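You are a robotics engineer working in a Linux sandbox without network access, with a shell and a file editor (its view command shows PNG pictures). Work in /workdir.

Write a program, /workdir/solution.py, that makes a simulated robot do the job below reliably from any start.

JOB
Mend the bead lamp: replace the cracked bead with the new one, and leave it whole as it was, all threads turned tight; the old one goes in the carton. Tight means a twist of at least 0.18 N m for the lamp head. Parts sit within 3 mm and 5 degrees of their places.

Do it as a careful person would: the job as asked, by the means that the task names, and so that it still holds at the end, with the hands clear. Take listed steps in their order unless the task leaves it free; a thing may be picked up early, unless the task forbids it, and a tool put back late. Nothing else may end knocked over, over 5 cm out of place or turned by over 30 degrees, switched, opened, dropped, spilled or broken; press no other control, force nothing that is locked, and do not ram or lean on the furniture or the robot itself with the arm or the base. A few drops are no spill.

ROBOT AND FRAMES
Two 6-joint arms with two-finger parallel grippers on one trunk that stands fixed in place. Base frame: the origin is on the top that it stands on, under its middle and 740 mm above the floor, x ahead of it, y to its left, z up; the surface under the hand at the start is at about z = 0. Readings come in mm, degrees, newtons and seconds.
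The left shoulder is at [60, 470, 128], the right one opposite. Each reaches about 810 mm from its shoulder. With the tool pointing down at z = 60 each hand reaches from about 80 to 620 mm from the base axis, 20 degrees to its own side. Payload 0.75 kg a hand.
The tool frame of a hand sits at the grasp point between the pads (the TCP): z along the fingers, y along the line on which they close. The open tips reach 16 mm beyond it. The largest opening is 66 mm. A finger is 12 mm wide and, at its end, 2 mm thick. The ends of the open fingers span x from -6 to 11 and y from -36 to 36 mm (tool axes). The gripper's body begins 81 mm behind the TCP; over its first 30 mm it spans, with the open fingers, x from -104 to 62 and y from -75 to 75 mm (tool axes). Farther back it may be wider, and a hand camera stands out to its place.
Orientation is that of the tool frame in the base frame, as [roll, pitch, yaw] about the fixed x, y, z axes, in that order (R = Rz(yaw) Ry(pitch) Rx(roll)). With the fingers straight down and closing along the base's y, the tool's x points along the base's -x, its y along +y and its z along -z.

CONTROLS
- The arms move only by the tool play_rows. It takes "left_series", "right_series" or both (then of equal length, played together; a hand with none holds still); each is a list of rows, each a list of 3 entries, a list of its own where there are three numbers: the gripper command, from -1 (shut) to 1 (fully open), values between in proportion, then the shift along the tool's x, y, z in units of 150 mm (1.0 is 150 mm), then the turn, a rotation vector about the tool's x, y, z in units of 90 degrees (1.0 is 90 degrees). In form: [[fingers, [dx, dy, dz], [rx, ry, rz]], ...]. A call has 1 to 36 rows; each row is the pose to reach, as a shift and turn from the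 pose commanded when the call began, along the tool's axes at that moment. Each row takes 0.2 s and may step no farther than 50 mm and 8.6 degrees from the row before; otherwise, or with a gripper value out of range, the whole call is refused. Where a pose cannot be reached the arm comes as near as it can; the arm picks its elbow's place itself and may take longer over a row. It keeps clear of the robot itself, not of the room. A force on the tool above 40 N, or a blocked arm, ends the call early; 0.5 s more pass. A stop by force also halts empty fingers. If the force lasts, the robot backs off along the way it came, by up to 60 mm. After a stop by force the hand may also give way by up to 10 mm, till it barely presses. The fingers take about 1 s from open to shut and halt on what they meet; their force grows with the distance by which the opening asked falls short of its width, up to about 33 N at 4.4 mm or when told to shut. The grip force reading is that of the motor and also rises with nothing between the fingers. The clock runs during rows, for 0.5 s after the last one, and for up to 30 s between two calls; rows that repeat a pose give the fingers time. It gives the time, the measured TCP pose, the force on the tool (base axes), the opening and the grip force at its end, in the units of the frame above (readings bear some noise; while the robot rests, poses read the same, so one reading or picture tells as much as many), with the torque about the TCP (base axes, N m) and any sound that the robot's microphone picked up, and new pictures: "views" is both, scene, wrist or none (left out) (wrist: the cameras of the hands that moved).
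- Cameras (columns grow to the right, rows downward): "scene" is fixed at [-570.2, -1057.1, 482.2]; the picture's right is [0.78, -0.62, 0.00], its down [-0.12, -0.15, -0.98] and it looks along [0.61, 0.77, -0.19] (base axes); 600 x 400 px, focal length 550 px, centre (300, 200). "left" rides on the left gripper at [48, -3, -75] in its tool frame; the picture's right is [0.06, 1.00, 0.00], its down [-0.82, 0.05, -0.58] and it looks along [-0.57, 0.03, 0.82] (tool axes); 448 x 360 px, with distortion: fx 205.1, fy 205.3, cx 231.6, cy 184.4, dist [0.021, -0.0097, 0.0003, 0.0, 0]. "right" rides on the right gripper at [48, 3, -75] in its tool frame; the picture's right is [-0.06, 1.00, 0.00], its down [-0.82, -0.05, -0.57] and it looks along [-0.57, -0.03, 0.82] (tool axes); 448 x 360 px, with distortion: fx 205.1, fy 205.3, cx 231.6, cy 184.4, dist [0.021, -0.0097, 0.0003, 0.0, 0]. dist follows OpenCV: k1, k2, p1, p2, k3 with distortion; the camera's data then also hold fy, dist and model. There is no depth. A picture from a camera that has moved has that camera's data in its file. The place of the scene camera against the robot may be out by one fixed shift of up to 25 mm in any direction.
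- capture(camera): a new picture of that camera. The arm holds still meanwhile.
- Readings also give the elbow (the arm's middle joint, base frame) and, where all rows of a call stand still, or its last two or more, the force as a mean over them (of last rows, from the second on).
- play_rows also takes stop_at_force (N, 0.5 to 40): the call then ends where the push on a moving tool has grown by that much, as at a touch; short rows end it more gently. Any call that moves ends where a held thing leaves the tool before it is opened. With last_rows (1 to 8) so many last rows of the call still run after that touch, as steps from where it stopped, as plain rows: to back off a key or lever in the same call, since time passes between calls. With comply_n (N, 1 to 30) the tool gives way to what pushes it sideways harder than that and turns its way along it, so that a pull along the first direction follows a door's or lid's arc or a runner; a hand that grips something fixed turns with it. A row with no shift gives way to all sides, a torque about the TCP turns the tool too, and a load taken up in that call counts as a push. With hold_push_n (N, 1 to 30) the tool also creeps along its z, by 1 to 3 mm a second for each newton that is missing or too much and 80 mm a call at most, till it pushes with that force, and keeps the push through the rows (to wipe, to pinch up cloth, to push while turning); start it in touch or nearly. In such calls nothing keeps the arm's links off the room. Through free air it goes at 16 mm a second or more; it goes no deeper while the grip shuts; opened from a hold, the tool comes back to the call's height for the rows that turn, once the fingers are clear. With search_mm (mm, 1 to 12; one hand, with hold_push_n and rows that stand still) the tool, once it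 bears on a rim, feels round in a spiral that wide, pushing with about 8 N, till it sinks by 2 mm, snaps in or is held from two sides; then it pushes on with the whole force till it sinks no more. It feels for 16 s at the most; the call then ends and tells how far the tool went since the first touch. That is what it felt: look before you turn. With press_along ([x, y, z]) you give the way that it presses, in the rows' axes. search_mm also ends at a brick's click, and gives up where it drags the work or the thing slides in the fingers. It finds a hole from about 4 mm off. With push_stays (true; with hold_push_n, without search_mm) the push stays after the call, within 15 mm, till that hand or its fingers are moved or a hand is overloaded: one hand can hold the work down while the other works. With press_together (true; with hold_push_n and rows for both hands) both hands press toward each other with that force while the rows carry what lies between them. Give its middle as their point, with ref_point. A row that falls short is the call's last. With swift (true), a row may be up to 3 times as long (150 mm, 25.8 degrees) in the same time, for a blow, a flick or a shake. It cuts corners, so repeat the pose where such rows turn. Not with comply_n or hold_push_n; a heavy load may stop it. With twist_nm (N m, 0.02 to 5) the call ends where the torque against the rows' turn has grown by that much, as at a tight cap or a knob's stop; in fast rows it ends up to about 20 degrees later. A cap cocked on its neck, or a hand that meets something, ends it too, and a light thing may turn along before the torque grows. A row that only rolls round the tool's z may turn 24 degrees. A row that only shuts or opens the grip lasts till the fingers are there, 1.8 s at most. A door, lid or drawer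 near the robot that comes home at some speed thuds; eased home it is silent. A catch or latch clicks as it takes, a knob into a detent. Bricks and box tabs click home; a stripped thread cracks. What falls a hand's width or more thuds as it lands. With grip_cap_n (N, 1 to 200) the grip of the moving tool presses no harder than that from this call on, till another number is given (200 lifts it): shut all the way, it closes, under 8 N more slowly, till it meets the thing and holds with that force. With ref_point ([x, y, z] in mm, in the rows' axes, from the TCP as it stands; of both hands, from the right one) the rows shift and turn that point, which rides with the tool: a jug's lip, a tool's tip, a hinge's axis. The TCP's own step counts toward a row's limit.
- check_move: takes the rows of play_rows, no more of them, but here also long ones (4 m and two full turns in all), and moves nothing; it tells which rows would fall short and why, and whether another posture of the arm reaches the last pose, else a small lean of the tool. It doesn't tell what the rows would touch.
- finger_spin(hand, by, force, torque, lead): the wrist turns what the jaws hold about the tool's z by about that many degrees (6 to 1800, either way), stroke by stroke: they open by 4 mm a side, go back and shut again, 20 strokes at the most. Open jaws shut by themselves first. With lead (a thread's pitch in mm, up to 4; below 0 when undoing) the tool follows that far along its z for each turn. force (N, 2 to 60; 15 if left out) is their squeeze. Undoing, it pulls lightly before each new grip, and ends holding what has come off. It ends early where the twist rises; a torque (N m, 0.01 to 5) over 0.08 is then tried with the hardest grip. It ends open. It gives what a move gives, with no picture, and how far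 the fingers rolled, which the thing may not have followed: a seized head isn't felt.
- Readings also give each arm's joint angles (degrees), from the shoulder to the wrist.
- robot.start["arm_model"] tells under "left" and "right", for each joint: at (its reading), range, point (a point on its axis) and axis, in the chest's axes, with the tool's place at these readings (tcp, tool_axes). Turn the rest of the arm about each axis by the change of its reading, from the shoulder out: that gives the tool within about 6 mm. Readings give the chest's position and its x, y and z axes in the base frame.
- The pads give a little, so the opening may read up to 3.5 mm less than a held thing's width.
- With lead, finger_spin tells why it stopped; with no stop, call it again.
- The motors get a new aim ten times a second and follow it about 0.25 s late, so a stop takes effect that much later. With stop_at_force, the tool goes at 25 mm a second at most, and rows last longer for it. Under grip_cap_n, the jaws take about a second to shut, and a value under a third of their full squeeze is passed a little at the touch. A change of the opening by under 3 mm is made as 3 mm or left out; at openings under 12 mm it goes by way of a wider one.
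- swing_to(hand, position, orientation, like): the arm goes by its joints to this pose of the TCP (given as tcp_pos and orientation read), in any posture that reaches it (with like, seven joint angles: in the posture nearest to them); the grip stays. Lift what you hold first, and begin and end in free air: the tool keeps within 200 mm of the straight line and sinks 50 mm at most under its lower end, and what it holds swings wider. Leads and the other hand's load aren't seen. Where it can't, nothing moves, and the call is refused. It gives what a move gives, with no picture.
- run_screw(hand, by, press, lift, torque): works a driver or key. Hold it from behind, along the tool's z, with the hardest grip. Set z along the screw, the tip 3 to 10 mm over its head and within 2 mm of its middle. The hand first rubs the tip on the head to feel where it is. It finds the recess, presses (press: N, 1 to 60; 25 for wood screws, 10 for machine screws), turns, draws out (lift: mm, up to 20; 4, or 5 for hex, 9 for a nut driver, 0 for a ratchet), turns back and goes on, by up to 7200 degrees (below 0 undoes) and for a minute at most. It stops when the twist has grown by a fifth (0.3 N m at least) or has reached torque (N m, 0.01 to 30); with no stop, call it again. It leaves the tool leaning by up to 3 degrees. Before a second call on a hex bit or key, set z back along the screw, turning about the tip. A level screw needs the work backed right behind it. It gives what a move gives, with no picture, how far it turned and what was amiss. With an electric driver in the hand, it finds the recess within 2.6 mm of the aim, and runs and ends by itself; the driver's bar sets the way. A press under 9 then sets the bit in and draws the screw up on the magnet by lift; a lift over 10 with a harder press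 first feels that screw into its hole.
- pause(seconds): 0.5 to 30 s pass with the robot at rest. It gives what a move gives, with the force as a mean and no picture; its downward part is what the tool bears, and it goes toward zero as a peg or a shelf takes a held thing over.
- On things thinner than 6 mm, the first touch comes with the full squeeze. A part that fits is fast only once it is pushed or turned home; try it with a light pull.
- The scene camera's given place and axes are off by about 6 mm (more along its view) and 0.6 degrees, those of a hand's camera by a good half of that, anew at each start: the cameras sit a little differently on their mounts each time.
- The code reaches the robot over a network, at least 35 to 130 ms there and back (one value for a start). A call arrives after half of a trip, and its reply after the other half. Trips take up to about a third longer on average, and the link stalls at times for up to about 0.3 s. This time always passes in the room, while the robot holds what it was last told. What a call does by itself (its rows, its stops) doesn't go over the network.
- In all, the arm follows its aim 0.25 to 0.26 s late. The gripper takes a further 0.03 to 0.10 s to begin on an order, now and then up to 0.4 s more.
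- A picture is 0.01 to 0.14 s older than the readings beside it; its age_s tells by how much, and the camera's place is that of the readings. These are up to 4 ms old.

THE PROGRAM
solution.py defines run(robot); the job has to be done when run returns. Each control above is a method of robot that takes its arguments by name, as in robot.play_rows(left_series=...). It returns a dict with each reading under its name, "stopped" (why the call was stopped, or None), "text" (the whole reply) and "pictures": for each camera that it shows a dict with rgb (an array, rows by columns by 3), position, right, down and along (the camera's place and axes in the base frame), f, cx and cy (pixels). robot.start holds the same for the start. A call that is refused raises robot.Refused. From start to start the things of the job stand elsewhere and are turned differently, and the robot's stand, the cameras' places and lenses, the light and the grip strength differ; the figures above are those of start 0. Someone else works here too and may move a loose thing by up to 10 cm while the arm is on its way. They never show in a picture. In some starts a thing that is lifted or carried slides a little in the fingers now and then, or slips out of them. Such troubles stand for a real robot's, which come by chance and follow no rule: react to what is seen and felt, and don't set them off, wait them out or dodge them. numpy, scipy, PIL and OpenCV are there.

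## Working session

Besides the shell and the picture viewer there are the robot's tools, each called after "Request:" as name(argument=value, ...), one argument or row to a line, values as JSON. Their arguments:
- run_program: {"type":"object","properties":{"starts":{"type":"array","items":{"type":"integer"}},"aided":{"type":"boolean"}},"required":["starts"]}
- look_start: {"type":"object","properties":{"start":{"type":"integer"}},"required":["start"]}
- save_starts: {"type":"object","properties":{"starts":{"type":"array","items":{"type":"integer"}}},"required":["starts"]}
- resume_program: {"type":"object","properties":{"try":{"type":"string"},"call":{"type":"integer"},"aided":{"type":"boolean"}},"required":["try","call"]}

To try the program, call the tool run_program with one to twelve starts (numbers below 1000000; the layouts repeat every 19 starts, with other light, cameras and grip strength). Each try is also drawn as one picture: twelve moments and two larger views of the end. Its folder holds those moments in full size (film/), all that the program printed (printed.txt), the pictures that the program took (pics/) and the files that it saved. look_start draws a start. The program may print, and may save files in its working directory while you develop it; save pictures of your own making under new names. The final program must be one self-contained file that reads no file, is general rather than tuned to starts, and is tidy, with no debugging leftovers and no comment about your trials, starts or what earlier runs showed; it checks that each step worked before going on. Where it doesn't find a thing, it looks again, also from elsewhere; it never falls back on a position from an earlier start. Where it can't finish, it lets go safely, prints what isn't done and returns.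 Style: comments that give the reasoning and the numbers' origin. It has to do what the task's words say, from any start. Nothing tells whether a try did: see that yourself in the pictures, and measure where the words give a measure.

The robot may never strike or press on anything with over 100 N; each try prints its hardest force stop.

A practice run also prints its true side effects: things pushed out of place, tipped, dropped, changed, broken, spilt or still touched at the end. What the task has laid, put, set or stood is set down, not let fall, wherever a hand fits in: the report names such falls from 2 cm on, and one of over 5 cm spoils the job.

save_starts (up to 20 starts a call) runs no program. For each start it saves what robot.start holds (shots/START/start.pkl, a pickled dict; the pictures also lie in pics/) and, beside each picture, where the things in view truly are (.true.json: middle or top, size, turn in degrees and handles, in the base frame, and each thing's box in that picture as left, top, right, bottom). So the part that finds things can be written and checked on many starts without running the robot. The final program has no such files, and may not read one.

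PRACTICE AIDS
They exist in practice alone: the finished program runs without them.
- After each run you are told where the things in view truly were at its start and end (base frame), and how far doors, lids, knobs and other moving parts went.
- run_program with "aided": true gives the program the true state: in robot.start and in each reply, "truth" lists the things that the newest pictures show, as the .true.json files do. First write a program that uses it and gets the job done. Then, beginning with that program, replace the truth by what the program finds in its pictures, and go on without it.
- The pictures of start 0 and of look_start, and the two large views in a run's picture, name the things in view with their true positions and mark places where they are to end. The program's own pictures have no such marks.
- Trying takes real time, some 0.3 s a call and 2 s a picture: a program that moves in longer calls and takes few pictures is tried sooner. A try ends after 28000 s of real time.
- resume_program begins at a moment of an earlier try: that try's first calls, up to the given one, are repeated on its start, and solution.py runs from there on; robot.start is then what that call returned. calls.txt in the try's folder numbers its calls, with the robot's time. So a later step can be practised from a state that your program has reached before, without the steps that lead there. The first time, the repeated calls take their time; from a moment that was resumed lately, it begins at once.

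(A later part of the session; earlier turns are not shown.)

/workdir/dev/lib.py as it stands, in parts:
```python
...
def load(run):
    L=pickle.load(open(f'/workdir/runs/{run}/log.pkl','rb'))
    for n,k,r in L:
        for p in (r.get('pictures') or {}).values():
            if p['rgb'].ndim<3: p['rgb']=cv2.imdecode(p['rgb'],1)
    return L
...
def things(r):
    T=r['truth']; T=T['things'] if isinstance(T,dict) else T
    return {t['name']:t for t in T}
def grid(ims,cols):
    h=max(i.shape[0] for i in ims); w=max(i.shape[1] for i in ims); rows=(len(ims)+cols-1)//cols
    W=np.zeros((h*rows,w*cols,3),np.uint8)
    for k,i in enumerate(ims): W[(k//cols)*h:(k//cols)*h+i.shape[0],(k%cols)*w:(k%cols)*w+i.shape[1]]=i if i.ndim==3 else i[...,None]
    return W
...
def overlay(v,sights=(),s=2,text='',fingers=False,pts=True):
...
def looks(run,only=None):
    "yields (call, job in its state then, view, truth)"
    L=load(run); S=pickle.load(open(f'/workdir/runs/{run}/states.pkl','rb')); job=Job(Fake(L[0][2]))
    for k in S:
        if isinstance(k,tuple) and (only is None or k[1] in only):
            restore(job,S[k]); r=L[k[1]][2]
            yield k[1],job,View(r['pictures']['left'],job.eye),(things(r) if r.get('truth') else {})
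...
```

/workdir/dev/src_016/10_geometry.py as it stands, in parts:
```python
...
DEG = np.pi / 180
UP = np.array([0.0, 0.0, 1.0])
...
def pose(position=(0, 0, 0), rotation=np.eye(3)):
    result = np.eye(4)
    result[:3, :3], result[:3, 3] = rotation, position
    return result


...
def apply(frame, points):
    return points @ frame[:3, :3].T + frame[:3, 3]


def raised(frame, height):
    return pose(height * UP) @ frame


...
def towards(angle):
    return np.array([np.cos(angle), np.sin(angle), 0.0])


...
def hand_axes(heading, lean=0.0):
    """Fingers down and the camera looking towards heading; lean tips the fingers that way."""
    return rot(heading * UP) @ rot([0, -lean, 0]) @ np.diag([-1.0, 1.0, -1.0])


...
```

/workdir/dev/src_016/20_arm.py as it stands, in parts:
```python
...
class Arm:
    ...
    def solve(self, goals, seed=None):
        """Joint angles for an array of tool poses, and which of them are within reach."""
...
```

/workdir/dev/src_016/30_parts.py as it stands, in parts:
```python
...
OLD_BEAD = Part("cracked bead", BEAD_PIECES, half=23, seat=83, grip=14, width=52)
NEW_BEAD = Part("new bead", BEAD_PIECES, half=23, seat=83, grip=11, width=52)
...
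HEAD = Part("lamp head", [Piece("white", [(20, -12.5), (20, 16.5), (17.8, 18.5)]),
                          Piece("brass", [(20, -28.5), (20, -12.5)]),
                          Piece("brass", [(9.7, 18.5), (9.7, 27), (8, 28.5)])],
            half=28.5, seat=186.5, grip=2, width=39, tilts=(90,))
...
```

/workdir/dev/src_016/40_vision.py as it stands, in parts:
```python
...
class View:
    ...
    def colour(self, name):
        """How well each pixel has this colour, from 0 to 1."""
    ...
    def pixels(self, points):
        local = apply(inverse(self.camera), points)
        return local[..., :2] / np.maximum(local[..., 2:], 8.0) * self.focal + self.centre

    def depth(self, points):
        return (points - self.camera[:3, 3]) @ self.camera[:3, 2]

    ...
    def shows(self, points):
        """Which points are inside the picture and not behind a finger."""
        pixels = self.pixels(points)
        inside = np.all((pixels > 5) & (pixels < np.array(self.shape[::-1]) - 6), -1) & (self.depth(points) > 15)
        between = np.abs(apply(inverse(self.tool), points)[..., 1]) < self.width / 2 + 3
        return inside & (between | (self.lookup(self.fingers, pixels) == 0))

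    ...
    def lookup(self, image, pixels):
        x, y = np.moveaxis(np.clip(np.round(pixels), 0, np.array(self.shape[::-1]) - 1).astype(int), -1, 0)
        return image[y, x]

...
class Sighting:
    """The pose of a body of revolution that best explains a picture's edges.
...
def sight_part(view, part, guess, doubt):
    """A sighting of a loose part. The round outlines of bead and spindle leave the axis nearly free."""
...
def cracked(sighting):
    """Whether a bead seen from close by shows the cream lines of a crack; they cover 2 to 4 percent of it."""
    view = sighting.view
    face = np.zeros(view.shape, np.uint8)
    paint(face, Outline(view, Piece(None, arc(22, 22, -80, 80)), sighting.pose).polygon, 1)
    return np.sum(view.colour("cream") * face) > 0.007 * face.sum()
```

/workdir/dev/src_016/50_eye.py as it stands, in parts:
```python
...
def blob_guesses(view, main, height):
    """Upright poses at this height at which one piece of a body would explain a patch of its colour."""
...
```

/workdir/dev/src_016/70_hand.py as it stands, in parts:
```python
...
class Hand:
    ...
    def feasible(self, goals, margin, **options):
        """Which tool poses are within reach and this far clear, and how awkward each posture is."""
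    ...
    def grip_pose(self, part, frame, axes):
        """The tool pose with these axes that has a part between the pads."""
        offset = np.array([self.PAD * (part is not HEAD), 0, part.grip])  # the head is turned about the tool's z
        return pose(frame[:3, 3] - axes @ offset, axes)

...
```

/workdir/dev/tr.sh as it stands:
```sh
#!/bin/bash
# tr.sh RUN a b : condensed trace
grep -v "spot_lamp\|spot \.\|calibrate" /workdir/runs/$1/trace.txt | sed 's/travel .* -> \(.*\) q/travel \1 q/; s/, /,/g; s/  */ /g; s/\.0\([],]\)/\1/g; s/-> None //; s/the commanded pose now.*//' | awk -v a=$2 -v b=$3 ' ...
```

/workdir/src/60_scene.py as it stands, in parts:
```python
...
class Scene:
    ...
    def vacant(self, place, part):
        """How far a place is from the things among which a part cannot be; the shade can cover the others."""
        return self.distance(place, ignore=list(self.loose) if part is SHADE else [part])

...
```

View /tmp/o.png

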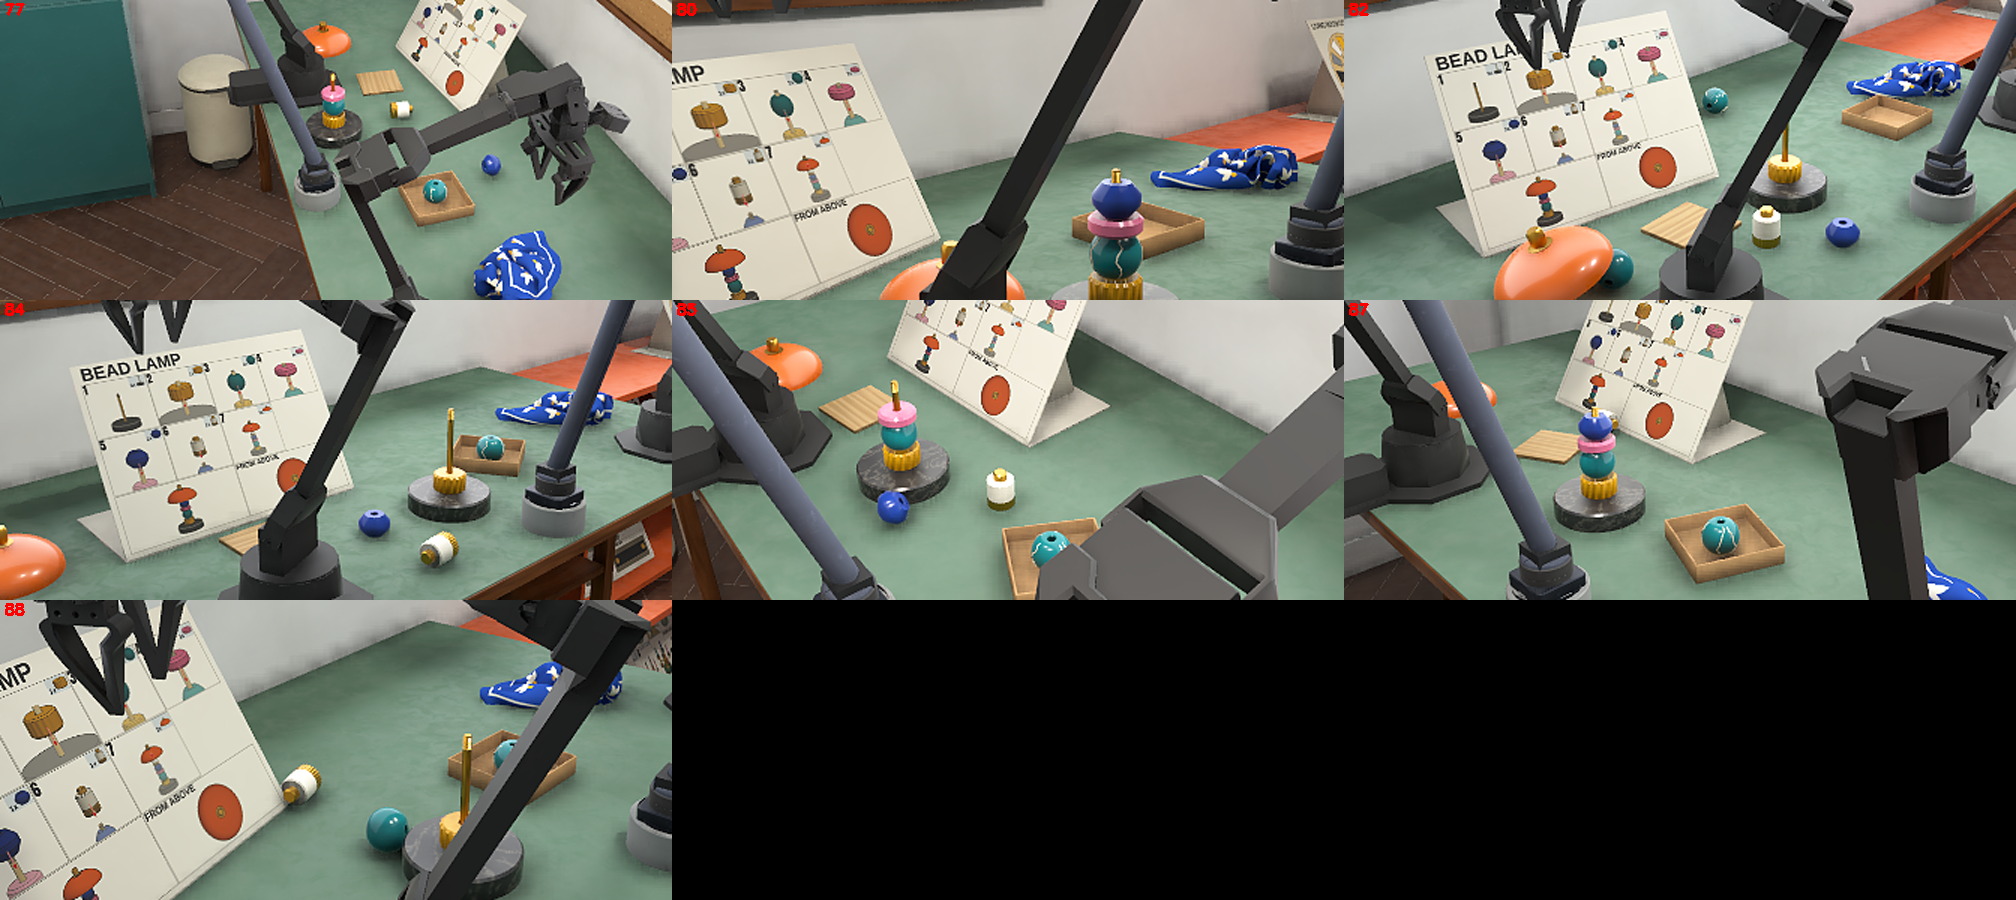

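```bash
cd /workdir && grep -n "TEST DROP\|>> recover" runs/018_start84/trace.txt | cut -c1-80 | head -20; dev/tr.sh 018_start84 300 400 170 | grep -v "press\|settle" | head -70
```

```text
55:[27 51]   TEST DROP shade row 18 of 28
59:[30 58] >> recover
117:[82 152]   TEST DROP lamp head row 7 of 33
122:[85 157] >> recover
154:[115 209] >> recover
277:[220 384] >> recover
298:[234 402]   TEST DROP new bead row 1 of 36
304:[237 406] >> recover
325:[254 428]   TEST DROP new bead row 20 of 23
330:[257 437] >> recover
430:[376 607] >> recover
522:[489 766] >> recover
614:[602 926] >> recover
[300 500] track . new bead -> True [94.15,612.49,26.05] [0.98,-0.17,0.11] [95,610,26] t83
[305 506] shut_on new bead [94.2,612.5,26] -> False w 66.1
[306 507] slide [151.9,602.1,107.3] -> True at [153.16,601.55,109.34] F [0.2,-0.4,-2.9]
[306 507] >> find new bead
[307 512] travel [98.6,613.9,106.6] q [-75,-37,146,-0,71,1] at [96.52,614.1,106.7]
[308 512] >> pick_up new bead False
[311 519] travel [133.4,604.2,65.4] q [-27,-8,140,-26,86,-27] at [134.85,605.73,90.16]
[312 519] track . new bead -> True [94.31,612.54,26.05] [0.98,-0.18,0.11] [95,610,26] t83
[313 520] slide [103.3,610.8,32.4] 14.0 -> True at [134.74,605.72,89.59] F [-0.4,-0.3,2.9]
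[314 520] track . new bead -> True [94.4,612.38,25.78] [0.98,-0.18,0.11] [95,610,26] t83
[319 526] shut_on new bead [94.4,612.4,25.8] -> False w 66.1
[320 527] slide [150.1,602.7,104.8] -> True at [153,602.47,106.88] F [-0.5,0.2,-2.9]
[320 527] >> find new bead
[321 531] travel [98.8,613.8,106.3] q [-75,-38,146,-0,72,2] at [97.54,614.1,107.74]
[322 531] >> pick_up new bead False
[325 539] travel [133.4,604.4,65.4] q [-27,-8,140,-26,87,-27] at [134.22,605.24,93.85]
[326 539] track . new bead -> True [94.44,612.66,26.41] [0.98,-0.18,0.12] [95,610,26] t83
[327 540] slide [103.5,611,32.8] 14.0 -> True at [134.04,605.15,93.62] F [0.3,-0.1,2.5]
[328 540] track . new bead -> True [94.46,612.66,26.34] [0.98,-0.18,0.12] [95,610,26] t83
[333 546] shut_on new bead [94.5,612.7,26.3] -> False w 66.1
[334 547] slide [152.4,601,112.2] -> True at [154.74,601.18,113.39] F [-0.1,1.2,-3]
[334 547] >> find new bead
[335 551] travel [98.9,614.1,106.9] q [-75,-38,146,-0,72,2] at [99.14,613.05,107.67]
[336 551] >> pick_up new bead False
[339 559] travel [133.3,604,65.4] q [-27,-8,140,-26,87,-27] at [134.7,605.17,92.05]
[340 559] track . new bead -> True [94.24,612.4,26.38] [0.98,-0.17,0.1] [95,610,26] t83
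[341 560] slide [103.3,610.7,32.7] 14.0 -> True at [134.56,605.15,91.66] F [-0.2,-0.3,2.9]
[342 560] track . new bead -> True [94.34,612.47,26.19] [0.98,-0.17,0.11] [95,610,26] t83
[347 566] shut_on new bead [94.3,612.5,26.2] -> False w 66.1
[348 567] slide [151.9,601.9,108.7] -> True at [154.11,602,111] F [-0.2,0.5,-2.6]
[348 567] >> find new bead
[349 571] travel [98.8,613.9,106.7] q [-75,-38,146,-0,71,2] at [98.4,612.4,107.1]
[350 571] >> pick_up new bead False
[353 579] travel [133.2,604,65.5] q [-27,-8,140,-26,86,-27] at [135.15,606.31,89.81]
[354 579] track . new bead -> True [94.37,612.48,26.27] [0.98,-0.18,0.1] [95,610,26] t83
[355 580] slide [103.4,610.7,32.6] 14.0 -> True at [134.98,606.28,89.49] F [0.6,0,2.1]
[356 580] track . new bead -> True [94.35,612.55,26.2] [0.98,-0.18,0.11] [95,610,26] t83
[361 586] shut_on new bead [94.3,612.5,26.2] -> False w 66.1
[362 587] slide [150.6,602.6,104.6] -> True at [152.41,601.92,107.1] F [0.7,0.7,-3]
[362 587] >> find new bead
[363 591] travel [98.8,614,106.7] q [-76,-38,146,0,71,0] at [96.56,613.53,106.42]
[364 591] >> pick_up new bead False
[367 599] travel [133.4,604.2,65.1] q [-27,-8,140,-26,86,-27] at [134.52,605.7,90.94]
[368 599] track . new bead -> True [94.34,612.61,26.25] [0.98,-0.17,0.11] [95,610,26] t83
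[369 600] slide [103.4,610.9,32.6] 14.0 -> True at [134.44,605.69,90.59] F [0.2,-0.7,2.8]
[370 600] track . new bead -> True [94.38,612.53,26.09] [0.98,-0.17,0.12] [95,610,26] t83
[375 605] shut_on new bead [94.4,612.5,26.1] -> False w 66.1
[376 607] slide [150.5,602.5,106.9] -> True at [152,603.66,110.04] F [-0.5,1,-2.8]
[376 607] !! fetch the new bead could not be taken up the right way
[376 607] >> recover
[377 608] == step [] held None
[377 608] >> fetch new bead
[377 608] >> find new bead
[378 612] travel [98.8,613.9,106.6] q [-75,-39,146,-0,72,1] at [97.25,611.9,107.67]
[379 612] >> pick_up new bead False
[382 619] travel [133.4,604.6,64.9] q [-27,-9,140,-26,88,-28] at [133.67,604.41,95.09]
[383 619] track . new bead -> True [94.03,612.41,26.31] [0.98,-0.17,0.12] [95,610,26] t83
[384 620] slide [103.1,610.7,32.7] 14.0 -> True at [133.52,604.34,94.87] F [-1,0.2,3.2]
[385 620] track . new bead -> True [94.02,612.47,26.11] [0.98,-0.17,0.12] [95,610,26] t83
[390 626] shut_on new bead [94,612.5,26.1] -> False w 66.1
[391 627] slide [153.1,600.6,113.3] -> True at [153.17,599.07,117.03] F [0.1,1,-3]
[391 627] >> find new bead
[392 632] travel [98.4,613.9,106.7] q [-75,-38,146,0,71,2] at [98.65,613.28,106.88]
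[393 632] >> pick_up new bead False
[396 639] travel [133.1,603.5,65.5] q [-26,-10,140,-26,88,-28] at [133.61,603.46,97.46]
[397 639] track . new bead -> True [94.25,612.55,25.94] [0.98,-0.18,0.12] [95,610,26] t83
[398 640] slide [103.3,610.7,32.3] 14.0 -> True at [133.63,603.32,96.94] F [0,1,2.4]
[399 640] track . new bead -> True [94.23,612.46,25.97] [0.98,-0.18,0.12] [95,610,26] t83
```

```bash
cd /workdir && grep -A22 "TEST DROP new bead" runs/018_start88/trace.txt | sed 's/travel .* -> \(.*\) q/travel \1 q/; s/, /,/g' | cut -c1-150;  grep -A40 "TEST DROP lamp head" runs/018_start84/trace.txt | grep "spot \|>>\|!!\|DROP" | sed 's/, /,/g' | cut -c1-150
```

```text
[173 285]   TEST DROP new bead row 8 of 13
[174 288]      SOUND ['heard: thud']
[176 290]   !! travel the new bead slipped out of the fingers
[176 290]   !! enter the new bead slipped out of the fingers
[176 290]   !! thread the new bead slipped out of the fingers
[176 290] >> recover
[178 293]    slide [200.3,145.1,260.7] -> True at [201.26,143.62,257.68] F [-2.3,2.9,-1.6]
[178 293] >> retrieve new bead [198.0,147.7,199.9]
[178 293] >> find new bead
[180 300]    travel [242.5,170.2,83.3] q [38.0,18.0,107.0,39.0,83.0,-133.0] at [242.33,170.0,84.85]
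[181 300]    spot . new bead [198.0,147.7,23.0] -> None [272.0,204.0,26.0] t83
[183 306]    travel [175.9,182.0,269.5] q [69.0,-9.0,92.0,-1.0,97.0,2.0] at [174.36,182.36,269.8]
[184 306]    spot . new bead [198.0,147.7,23.0] -> None [272.0,204.0,26.0] t83
[185 309]    travel [109.2,286.6,350.0] q [75.0,-27.0,92.0,-0.0,115.0,0.0] at [107.75,288.43,350.36]
[186 309]    spot . new bead [198.0,147.7,23.0] -> None [272.0,204.0,26.0] t83
[187 311]    travel [172.9,160.0,330.0] q [70.0,-12.0,85.0,0.0,93.0,-0.0] at [172.49,158.14,327.81]
[188 311]    spot . new bead [198.0,147.7,23.0] -> None [272.0,204.0,26.0] t83
[189 314]    travel [312.8,258.0,330.0] q [39.0,-13.0,86.0,0.0,92.0,-1.0] at [314.42,260.08,328.63]
[190 314]    spot . new bead [198.0,147.7,23.0] -> None [272.0,204.0,26.0] t83
[191 316]    travel [232.2,389.8,350.0] q [26.0,-27.0,91.0,0.0,116.0,1.0] at [230.32,387.22,353.12]
[192 316]    spot . new bead [198.0,147.7,23.0] -> None [272.0,204.0,26.0] t83
[193 320]    travel [2.7,145.1,330.0] q [100.0,-13.0,86.0,-0.0,92.0,-0.0] at [2.66,146.55,327.26]
[194 320]    spot . new bead [198.0,147.7,23.0] -> None [272.0,204.0,26.0] t83
[82 152]   TEST DROP lamp head row 7 of 33
[85 157]   !! travel the lamp head slipped out of the fingers
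[85 157]   !! set_down the lamp head slipped out of the fingers
[85 157]   !! park the lamp head slipped out of the fingers
[85 157] >> recover
[86 159] >> retrieve lamp head [192.0,114.8,264.0]
[86 159] >> find lamp head
[89 164]    spot . lamp head [192.0,114.8,28.5] -> None -
[91 168]    spot . lamp head [192.0,114.8,28.5] -> None -
[93 171]    spot . lamp head [192.0,114.8,28.5] -> None -
[95 174]    spot . lamp head [192.0,114.8,28.5] -> None [34.0,231.0,20.0] t90
[97 178]    spot . lamp head [192.0,114.8,28.5] -> None -
[101 186]    spot . lamp head [192.0,114.8,28.5] -> None -
[103 191]    spot . lamp head [192.0,114.8,28.5] -> None -
[105 194]    spot . lamp head [192.0,114.8,28.5] -> None -
[107 197]    spot . lamp head [192.0,114.8,28.5] -> None -
[109 200]    spot . lamp head [192.0,114.8,28.5] -> None -
[111 204]    spot . lamp head [192.0,114.8,28.5] -> None -
[113 206]    spot . lamp head [192.0,114.8,28.5] -> None -
[115 209]    spot . lamp head [192.0,114.8,28.5] -> None -
[115 209]   !! find the lamp head was not found
[115 209]   !! retrieve the lamp head was not found
[115 209]   !! recover the lamp head was not found
[115 209] >> recover
[116 210] >> retrieve lamp head [192.0,114.8,264.0]
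[116 210] >> find lamp head
```

```bash
cd /workdir && cat > /tmp/a.py <<'EOF'
exec(open('/workdir/dev/lib.py').read())
L=load('018_start84')
for n in (311,313,315,319): print(n,L[n][2]['text'][:600].replace('\n',' | '),'\n')
ims=[]
for run,part,calls in (('018_start88',NEW_BEAD,{181,184,186,190}),('018_start84',HEAD,{91,93,95,97})):
  for n,job,v,T in looks(run,calls):
    cues=[p for p in part.pieces if p.radius>part.radius/3]
    G=[g for p in cues for g in blob_guesses(v,p,part.half+4)]
    S=[]
    for g in G:
        s=sight_part(v,part,Sighting(v,part.pieces,g,(10,10,8*DEG)).pose,(4,4,10*DEG)); S.append(s)
        place=s.pose[:3,3]
        around=v.pixels(place*[1,1,0]+[105*towards(a) for a in np.arange(0,2*np.pi,.2)])
        print(run,n,g[:3,3],'vac %.0f'%job.scene.vacant(g[:3,3],part),'match %.2f n%d'%(s.match,s.count),place,'cracked',cracked(s),'shows %.2f'%v.shows(apply(s.pose,part.points)).mean(),'table %.2f'%v.lookup(v.colour('table'),around).mean(),'depth %.0f'%v.depth(place))
    ims.append(overlay(v,S,s=1,text=str(n),pts=False))
cv2.imwrite('/tmp/o.png',grid(ims,4))
EOF
python3 /tmp/a.py
```

```text
311 clock: 518.7 | left_tcp_pos: [136.0, 599.2, 89.0] | left_orientation: [-177.5, -43.8, 168.0] | left_wrist_force: [0.4, 0.1, 1.7] | left_wrist_torque: [-0.05, 0.08, 0.05] | left_width: 66.1 | left_grasp_force: 0.1 | left_joint angles: [-27.1, -8.2, 0.0, 140.1, -23.8, 86.5, -28.3] | left_elbow: [73.8, 477.1, 433.1] | left hand out of reach, approached as far as the arm can: row 3 (row 3: the arm would meet the robot's body; short by 5.0 mm and 0.0 degrees) | right_tcp_pos: [299.9, -470.1, 325.8] | right_orientation: [179.9, -0.5, 179.8] | right_wrist_force: [0.2, 0.9, 0.5] | right_wrist_torque: [0.02, 0.04, 0.0] | right_wi 

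313 clock: 519.7 | left_tcp_pos: [135.9, 599.2, 88.4] | left_orientation: [-177.6, -44.0, 168.3] | left_wrist_force: [-0.4, -0.3, 2.9] | left_wrist_torque: [-0.05, 0.09, 0.03] | left_width: 66.1 | left_grasp_force: 0.1 | left_joint angles: [-27.1, -8.0, 0.0, 140.1, -23.8, 86.5, -28.0] | left_elbow: [76.2, 478.1, 432.9] | left hand out of reach, approached as far as the arm can: row 1 (row 1: the arm would meet the robot's body; short by 11.0 mm and 0.0 degrees) | right_tcp_pos: [299.9, -470.1, 325.8] | right_orientation: [179.9, -0.5, 179.8] | right_wrist_force: [-1.0, 0.1, -0.5] | right_wrist_torque: [-0.02, -0.01, 0.03] |  

315 clock: 520.8 | left_tcp_pos: [135.8, 599.2, 88.3] | left_orientation: [-177.6, -44.1, 168.2] | left_wrist_force: [-0.3, -0.7, 2.0] | left_wrist_torque: [-0.04, 0.1, 0.02] | left_width: 66.1 | left_grasp_force: 0.0 | left_joint angles: [-27.1, -8.0, 0.0, 140.2, -23.8, 86.5, -28.0] | left_elbow: [76.2, 478.1, 432.9] | left hand out of reach, approached as far as the arm can: row 1 (row 1: the arm would meet the robot's body; short by 10.0 mm and 0.0 degrees) | right_tcp_pos: [299.9, -470.1, 325.8] | right_orientation: [179.9, -0.5, 179.8] | right_wrist_force: [-0.1, 0.0, -0.1] | right_wrist_torque: [0.02, -0.01, 0.01] | ri 

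319 clock: 525.6 | left_tcp_pos: [135.0, 599.2, 87.4] | left_orientation: [-177.4, -44.3, 168.2] | left_wrist_force: [-1.4, -0.9, 0.8] | left_mean force: [-1.26, -0.81, 1.39] | left_wrist_torque: [0.02, 0.04, 0.05] | left_width: 66.1 | left_grasp_force: 0.0 | left_joint angles: [-27.2, -7.6, 0.0, 140.2, -23.9, 86.4, -27.9] | left_elbow: [77.1, 478.9, 433.2] | right_tcp_pos: [299.9, -470.1, 325.8] | right_orientation: [179.9, -0.5, 179.8] | right_wrist_force: [0.4, 0.0, 0.1] | right_mean force: [0.04, -0.38, 0.04] | right_wrist_torque: [0.03, -0.01, -0.04] | right_width: 66.1 | right_grasp_force: 0.0 | right_joint angles: [-0.1, -1 

018_start88 181 [254.92 188.62  27.  ] vac 3 match 0.99 n86 [255.88 189.32  26.9 ] cracked False shows 0.63 table 0.80 depth 86
018_start88 181 [204.72 -85.14  27.  ] vac -2 match 0.00 n31 [205.64 -85.65  30.77] cracked True shows 0.62 table 0.44 depth 247
018_start88 184 [254.3 189.7  27. ] vac 3 match 0.86 n37 [256.82 188.45  20.15] cracked False shows 1.00 table 0.77 depth 318
018_start88 184 [214.41 -64.13  27.  ] vac -20 match 0.85 n26 [215.74 -65.71  23.34] cracked False shows 1.00 table 0.74 depth 435
018_start88 186 [254.3 191.5  27. ] vac 4 match 0.71 n21 [255.09 189.04  23.42] cracked False shows 0.85 table 0.67 depth 444
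018_start88 186 [214.33 -62.45  27.  ] vac -20 match 0.80 n20 [215.22 -62.33  25.37] cracked False shows 1.00 table 0.86 depth 574
018_start88 190 [255.18 189.22  27.  ] vac 3 match 0.96 n26 [253.89 188.07  21.61] cracked False shows 0.62 table 0.69 depth 289
018_start88 190 [214.96 -64.23  27.  ] vac -20 match 0.83 n35 [214.68 -65.47  23.48] cracked True shows 1.00 table 0.88 depth 382
018_start88 190 [752.61 404.46  27.  ] vac -177 match 0.35 n26 [752.29 402.8   25.7 ] cracked True shows 1.00 table 0.00 depth 491
018_start84 91 [26.76 33.77 32.5 ] vac -7 match 0.23 n53 [25.28 31.73 34.81] cracked True shows 1.00 table 0.34 depth 319
018_start84 91 [113.14  67.5   32.5 ] vac 2 match 0.25 n48 [120.88  72.34  28.39] cracked True shows 1.00 table 0.50 depth 326
018_start84 91 [  -48.82 -1177.42    32.5 ] vac 790 match 0.00 n16 [  -50.   -1177.03    31.93] cracked True shows 0.38 table 0.00 depth 934
018_start84 91 [167.83  80.26  32.5 ] vac -20 match 0.40 n47 [173.5   75.99  35.52] cracked True shows 1.00 table 0.85 depth 331
018_start84 91 [175.15   3.11  32.5 ] vac 2 match 0.27 n44 [176.5    3.42  32.49] cracked True shows 1.00 table 0.44 depth 372
018_start84 93 [30.08 26.09 32.5 ] vac -10 match 0.35 n51 [34.24 22.65 31.63] cracked True shows 1.00 table 0.49 depth 341
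018_start84 93 [113.07  71.13  32.5 ] vac 2 match 0.30 n50 [120.89  74.54  31.29] cracked True shows 1.00 table 0.57 depth 331
018_start84 93 [167.92  78.8   32.5 ] vac -21 match 0.33 n48 [173.14  75.53  34.77] cracked True shows 1.00 table 0.88 depth 343
018_start84 93 [342.9  260.15  32.5 ] vac -2 match 0.00 n20 [339.87 260.75  30.77] cracked True shows 0.25 table 0.28 depth 264
018_start84 93 [176.4    2.39  32.5 ] vac 2 match 0.42 n43 [177.06   2.29  33.23] cracked True shows 1.00 table 0.56 depth 396
018_start84 95 [456.97 392.88  32.5 ] vac -104 match 0.44 n39 [456.03 385.23  32.65] cracked True shows 0.52 table 0.00 depth 356
018_start84 95 [ 41.33 238.02  32.5 ] vac 133 match 0.45 n44 [ 39.96 239.09  30.82] cracked True shows 1.00 table 0.84 depth 362
018_start84 95 [45.18 21.92 32.5 ] vac 0 match 0.43 n37 [39.26 23.64 32.19] cracked True shows 1.00 table 0.46 depth 483
018_start84 95 [221.3   59.65  32.5 ] vac 2 match 0.32 n37 [223.54  54.79  37.28] cracked True shows 1.00 table 0.62 depth 496
018_start84 95 [169.57  68.09  32.5 ] vac -24 match 0.42 n38 [171.23  63.75  35.05] cracked False shows 1.00 table 0.86 depth 482
018_start84 95 [ 57.56 222.07  32.5 ] vac 116 match 0.30 n43 [ 50.59 224.78  31.71] cracked True shows 1.00 table 0.94 depth 371
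018_start84 97 [377.47 382.19  32.5 ] vac -33 match 0.00 n11 [372.41 382.89  30.69] cracked True shows 0.12 table 0.06 depth 262
018_start84 97 [175.51  66.43  32.5 ] vac -18 match 0.31 n48 [172.1   68.2   32.15] cracked True shows 0.78 table 0.50 depth 283
018_start84 97 [629.77 498.47  32.5 ] vac -72 match 0.46 n24 [625.5  498.42  27.89] cracked False shows 0.24 table 0.00 depth 364
018_start84 97 [727.97 459.52  32.5 ] vac -110 match 0.20 n49 [730.01 457.73  35.  ] cracked True shows 1.00 table 0.00 depth 441
018_start84 97 [674.43 441.6   32.5 ] vac -128 match 0.22 n51 [675.39 443.39  34.99] cracked True shows 1.00 table 0.01 depth 414
```

View /tmp/o.png

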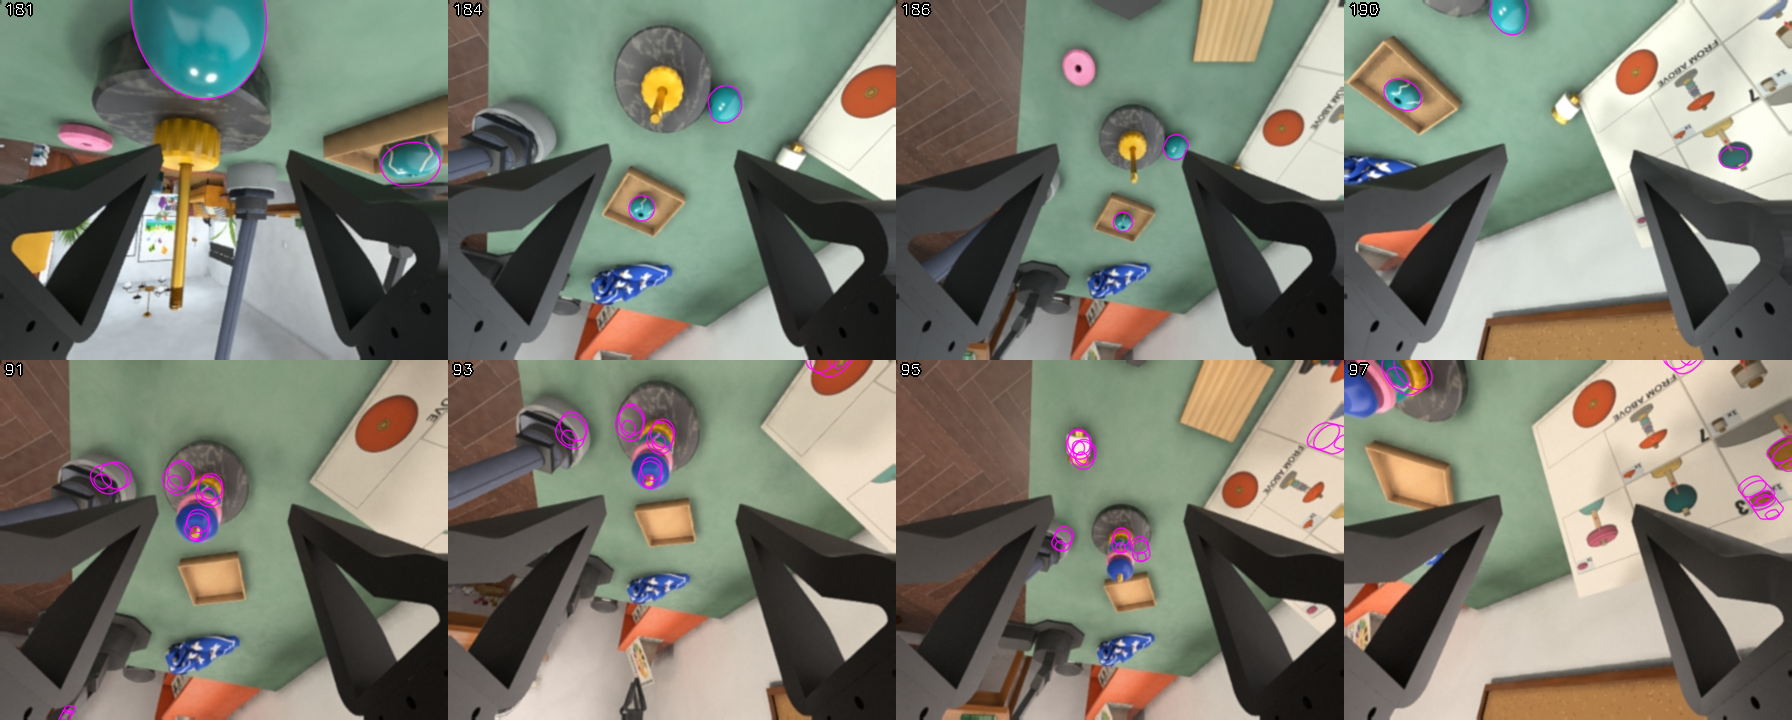

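```bash
cd /workdir && cat > /tmp/a.py <<'EOF'
exec(open('/workdir/dev/lib.py').read())
for n,job,v,T in looks('018_start88',{181}): print({p.name:f[:3,3] for p,f in job.scene.loose.items()})
L=load('018_start88')
last=None
for n,(name,k,r) in enumerate(L):
    if name=='capture' and 'blue spindle' in things(r):
        c=things(r)['blue spindle']['centre']
        if n>110 and c!=last: print(n,c,end='; ')
        last=c
print()
hand=job.hand; sc=job.scene; sc.carton=None; sc.loose={}; sc.leaflet=None; hand.held=None
for roll in (0,180):
  for lean in (0,15,30,45,52,58,64,70):
    rs=np.arange(400,860,10); d=towards(-50*DEG)
    goals=[hand.grip_pose(OLD_BEAD,pose(sc.base+r*d+26*UP),hand_axes(-50*DEG+roll*DEG*.94,(lean if roll==0 else -lean)*DEG)) for r in rs]
    ok=hand.feasible(goals,2,table=3)[0]; up=job.arm.solve([raised(g,60) for g in goals])[1]
    print(roll,lean,rs[ok].max() if ok.any() else None, rs[ok&up].max() if (ok&up).any() else None)
print(job.arm.limits/DEG)
EOF
python3 /tmp/a.py
```

```text
{'shade': array([172.32, 699.74,  38.94]), 'lamp head': array([292.56, 187.75,  17.56]), 'spindle': array([254.36, 540.72,  18.87]), 'disc': array([ 26.55, 266.39,   9.54]), 'cracked bead': array([214.78, -62.99,  23.57])}
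111 [179.0, 183.0, 199.0]; 115 [255.0, 556.0, 45.0]; 121 [254.0, 552.0, 17.0]; 
0 0 590 570
0 15 640 630
0 30 700 690
0 45 740 740
0 52 760 760
0 58 770 770
0 64 None None
0 70 None None
180 0 590 580
180 15 650 630
180 30 700 690
180 45 740 740
180 52 760 760
180 58 None None
180 64 None None
180 70 None None
[[-175.  175.]
 [-104.   70.]
 [   2.  178.]
 [-175.  175.]
 [-105.  126.]
 [-175.  175.]]
```

```bash
cd /workdir && awk '/TEST DROP cracked/{n++} n>=1' runs/018_start82/trace.txt | sed 's/travel .* -> \(.*\) q/travel \1 q/; s/, /,/g' | grep -v "settle\|press" | head -75 | cut -c1-150
```

```text
[170 275]   TEST DROP cracked bead row 7 of 12
[171 278]      SOUND ['heard: thud']
[173 281]   !! travel the cracked bead slipped out of the fingers
[173 281]   !! find_carton the cracked bead slipped out of the fingers
[173 281]   !! discard the cracked bead slipped out of the fingers
[173 281] >> recover
[174 282] >> retrieve cracked bead [239.8,22.7,207.5]
[174 282] >> find cracked bead
[175 285]    travel [238.6,19.0,104.7] q [69.0,29.0,74.0,-0.0,79.0,0.0] at [236.85,17.63,98.31]
[176 285]    spot . cracked bead [239.8,22.7,23.0] -> S(0.74 n50 [247.8,-151.2,24.5] ax[-0.078,0.897,-0.436]) [265.0,-139.0,26.0] t69
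[177 287]    travel [240.2,-134.4,104.3] q [73.0,56.0,24.0,-0.0,85.0,0.0] at [242.07,-131.68,105.77]
[178 287]    spot . cracked bead [239.8,22.7,23.0] -> S(0.89 n74 [248.5,-151.4,25.2] ax[-0.127,0.893,-0.431]) [265.0,-139.0,26.0] t69
[178 287] == step [] held None
[178 287] >> discard
[178 287] >> find_carton
[179 290]    travel [199.1,-41.8,235.5] q [75.0,26.0,54.0,-0.0,85.0,1.0] at [198.47,-43.79,230.06]
[180 290]    match . . . . -> . [236.0,-260.0] 0.0 0.92 0.95
[180 290] == step [] held None
[180 290] >> discard
[180 290] >> fetch cracked bead
[180 290] >> find cracked bead
[181 292]    travel [240.9,-134.6,104.9] q [73.0,58.0,18.0,-0.0,88.0,-0.0] at [241.8,-134.88,115.05]
[182 292]    spot . cracked bead [248.5,-151.4,25.2] -> S(0.91 n74 [248.4,-150.9,25.3] ax[-0.127,0.904,-0.408]) [265.0,-139.0,26.0] t69
[182 292] >> pick_up cracked bead True
[183 295]    travel [244.7,-124.4,75.5] q [71.0,40.0,66.0,8.0,46.0,-15.0] at [244.51,-122.9,63.44]
[184 295]    track . cracked bead -> True [247.96,-151.57,25.14] [-0.1,0.9,-0.43] [265.0,-139.0,26.0] t69
[185 297]    slide [247.2,-146.3,38.3] 14.0 -> True at [247.82,-148.74,47.46] F [-1.5,4.5,0.3]
[186 297]    track . cracked bead -> True [247.82,-149.97,25.61] [-0.13,0.93,-0.35] [265.0,-139.0,26.0] t69
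[188 300]    shut_on cracked bead [247.8,-150.0,25.6] -> True w 52.9
[189 301]    slide [247.1,-144.7,98.2] -> True at [248.06,-142.72,85.55] F [0.8,-0.4,-2.8]
[190 301]    measure_hold -> . [1.51,0.15,12.96] ax [0.99,0.02,-0.16] at [248.9,-147.63,73.48] [266.0,-137.0,73.0] t71
[190 301] >> find_carton
[191 304]    travel [354.2,-99.8,177.8] q [60.0,43.0,39.0,9.0,69.0,-17.0] at [353.21,-100.09,177.94]
[192 304]    match . . . . -> . [232.0,-256.0] 0.0 0.9 0.85
[192 304] >> set_down [232.0,-256.0,4.0] .
[192 304]   TEST DROP cracked bead row 1 of 9
[193 305]      SOUND ['heard: thud']
[195 308]   !! travel the cracked bead slipped out of the fingers
[195 308]   !! set_down the cracked bead slipped out of the fingers
[195 308]   !! discard the cracked bead slipped out of the fingers
[195 308] >> recover
[196 310] >> retrieve cracked bead [308.7,-187.1,129.0]
[196 310] >> find cracked bead
[197 311]    travel [292.9,-152.2,95.3] q [70.0,49.0,44.0,-0.0,57.0,1.0] at [292.39,-152.97,91.28]
[198 311]    spot . cracked bead [308.7,-187.1,23.0] -> None [550.0,-68.0,26.0] t83
[199 314]    travel [245.6,-35.2,217.1] q [70.0,16.0,76.0,-0.0,58.0,1.0] at [245.99,-35.92,210.58]
[200 314]    spot . cracked bead [308.7,-187.1,23.0] -> S(0.95 n41 [539.4,-88.7,25.7] ax[-0.032,0.963,-0.269]) [550.0,-68.0,26.0] t83
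[201 317]    travel [486.0,-72.5,85.6] q [59.0,54.0,41.0,-34.0,53.0,53.0] at [486.86,-74.35,89.07]
[202 317]    spot . cracked bead [308.7,-187.1,23.0] -> S(0.91 n79 [536.2,-87.6,26.9] ax[-0.114,0.978,-0.175]) [550.0,-68.0,26.0] t83
[202 317] == step [] held None
[202 317] >> discard
[202 317] >> fetch cracked bead
[202 317] >> find cracked bead
[203 318]    travel [482.9,-71.3,86.9] q [60.0,54.0,44.0,-36.0,52.0,55.0] at [482.01,-70.54,74.64]
[204 318]    spot . cracked bead [536.2,-87.6,26.9] -> S(0.72 n75 [537.3,-88.1,26.6] ax[-0.109,0.977,-0.184]) [550.0,-68.0,26.0] t83
[204 318] >> pick_up cracked bead True
[204 318]   !! travel the hand has no clear way to where it has to go
[204 318]   !! pick_up the hand has no clear way to where it has to go
[204 318]   !! fetch the hand has no clear way to where it has to go
[204 318]   !! discard the hand has no clear way to where it has to go
[204 318] >> recover
[205 319] == step [] held None
[205 319] >> discard
[205 319] >> fetch cracked bead
[205 319] >> find cracked bead
[206 321]    travel [484.0,-71.8,86.5] q [60.0,53.0,43.0,-35.0,52.0,54.0] at [483.17,-72.28,87.09]
[207 321]    spot . cracked bead [537.3,-88.1,26.6] -> S(0.84 n76 [536.6,-87.9,27.0] ax[-0.108,0.978,-0.181]) [550.0,-68.0,26.0] t83
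[207 321] >> pick_up cracked bead True
[207 321]   !! travel the hand has no clear way to where it has to go
[207 321]   !! pick_up the hand has no clear way to where it has to go
[207 321]   !! fetch the hand has no clear way to where it has to go
[207 321]   !! discard the hand has no clear way to where it has to go
[207 321] >> recover
[208 322] == step [] held None
[208 322] >> discard
```

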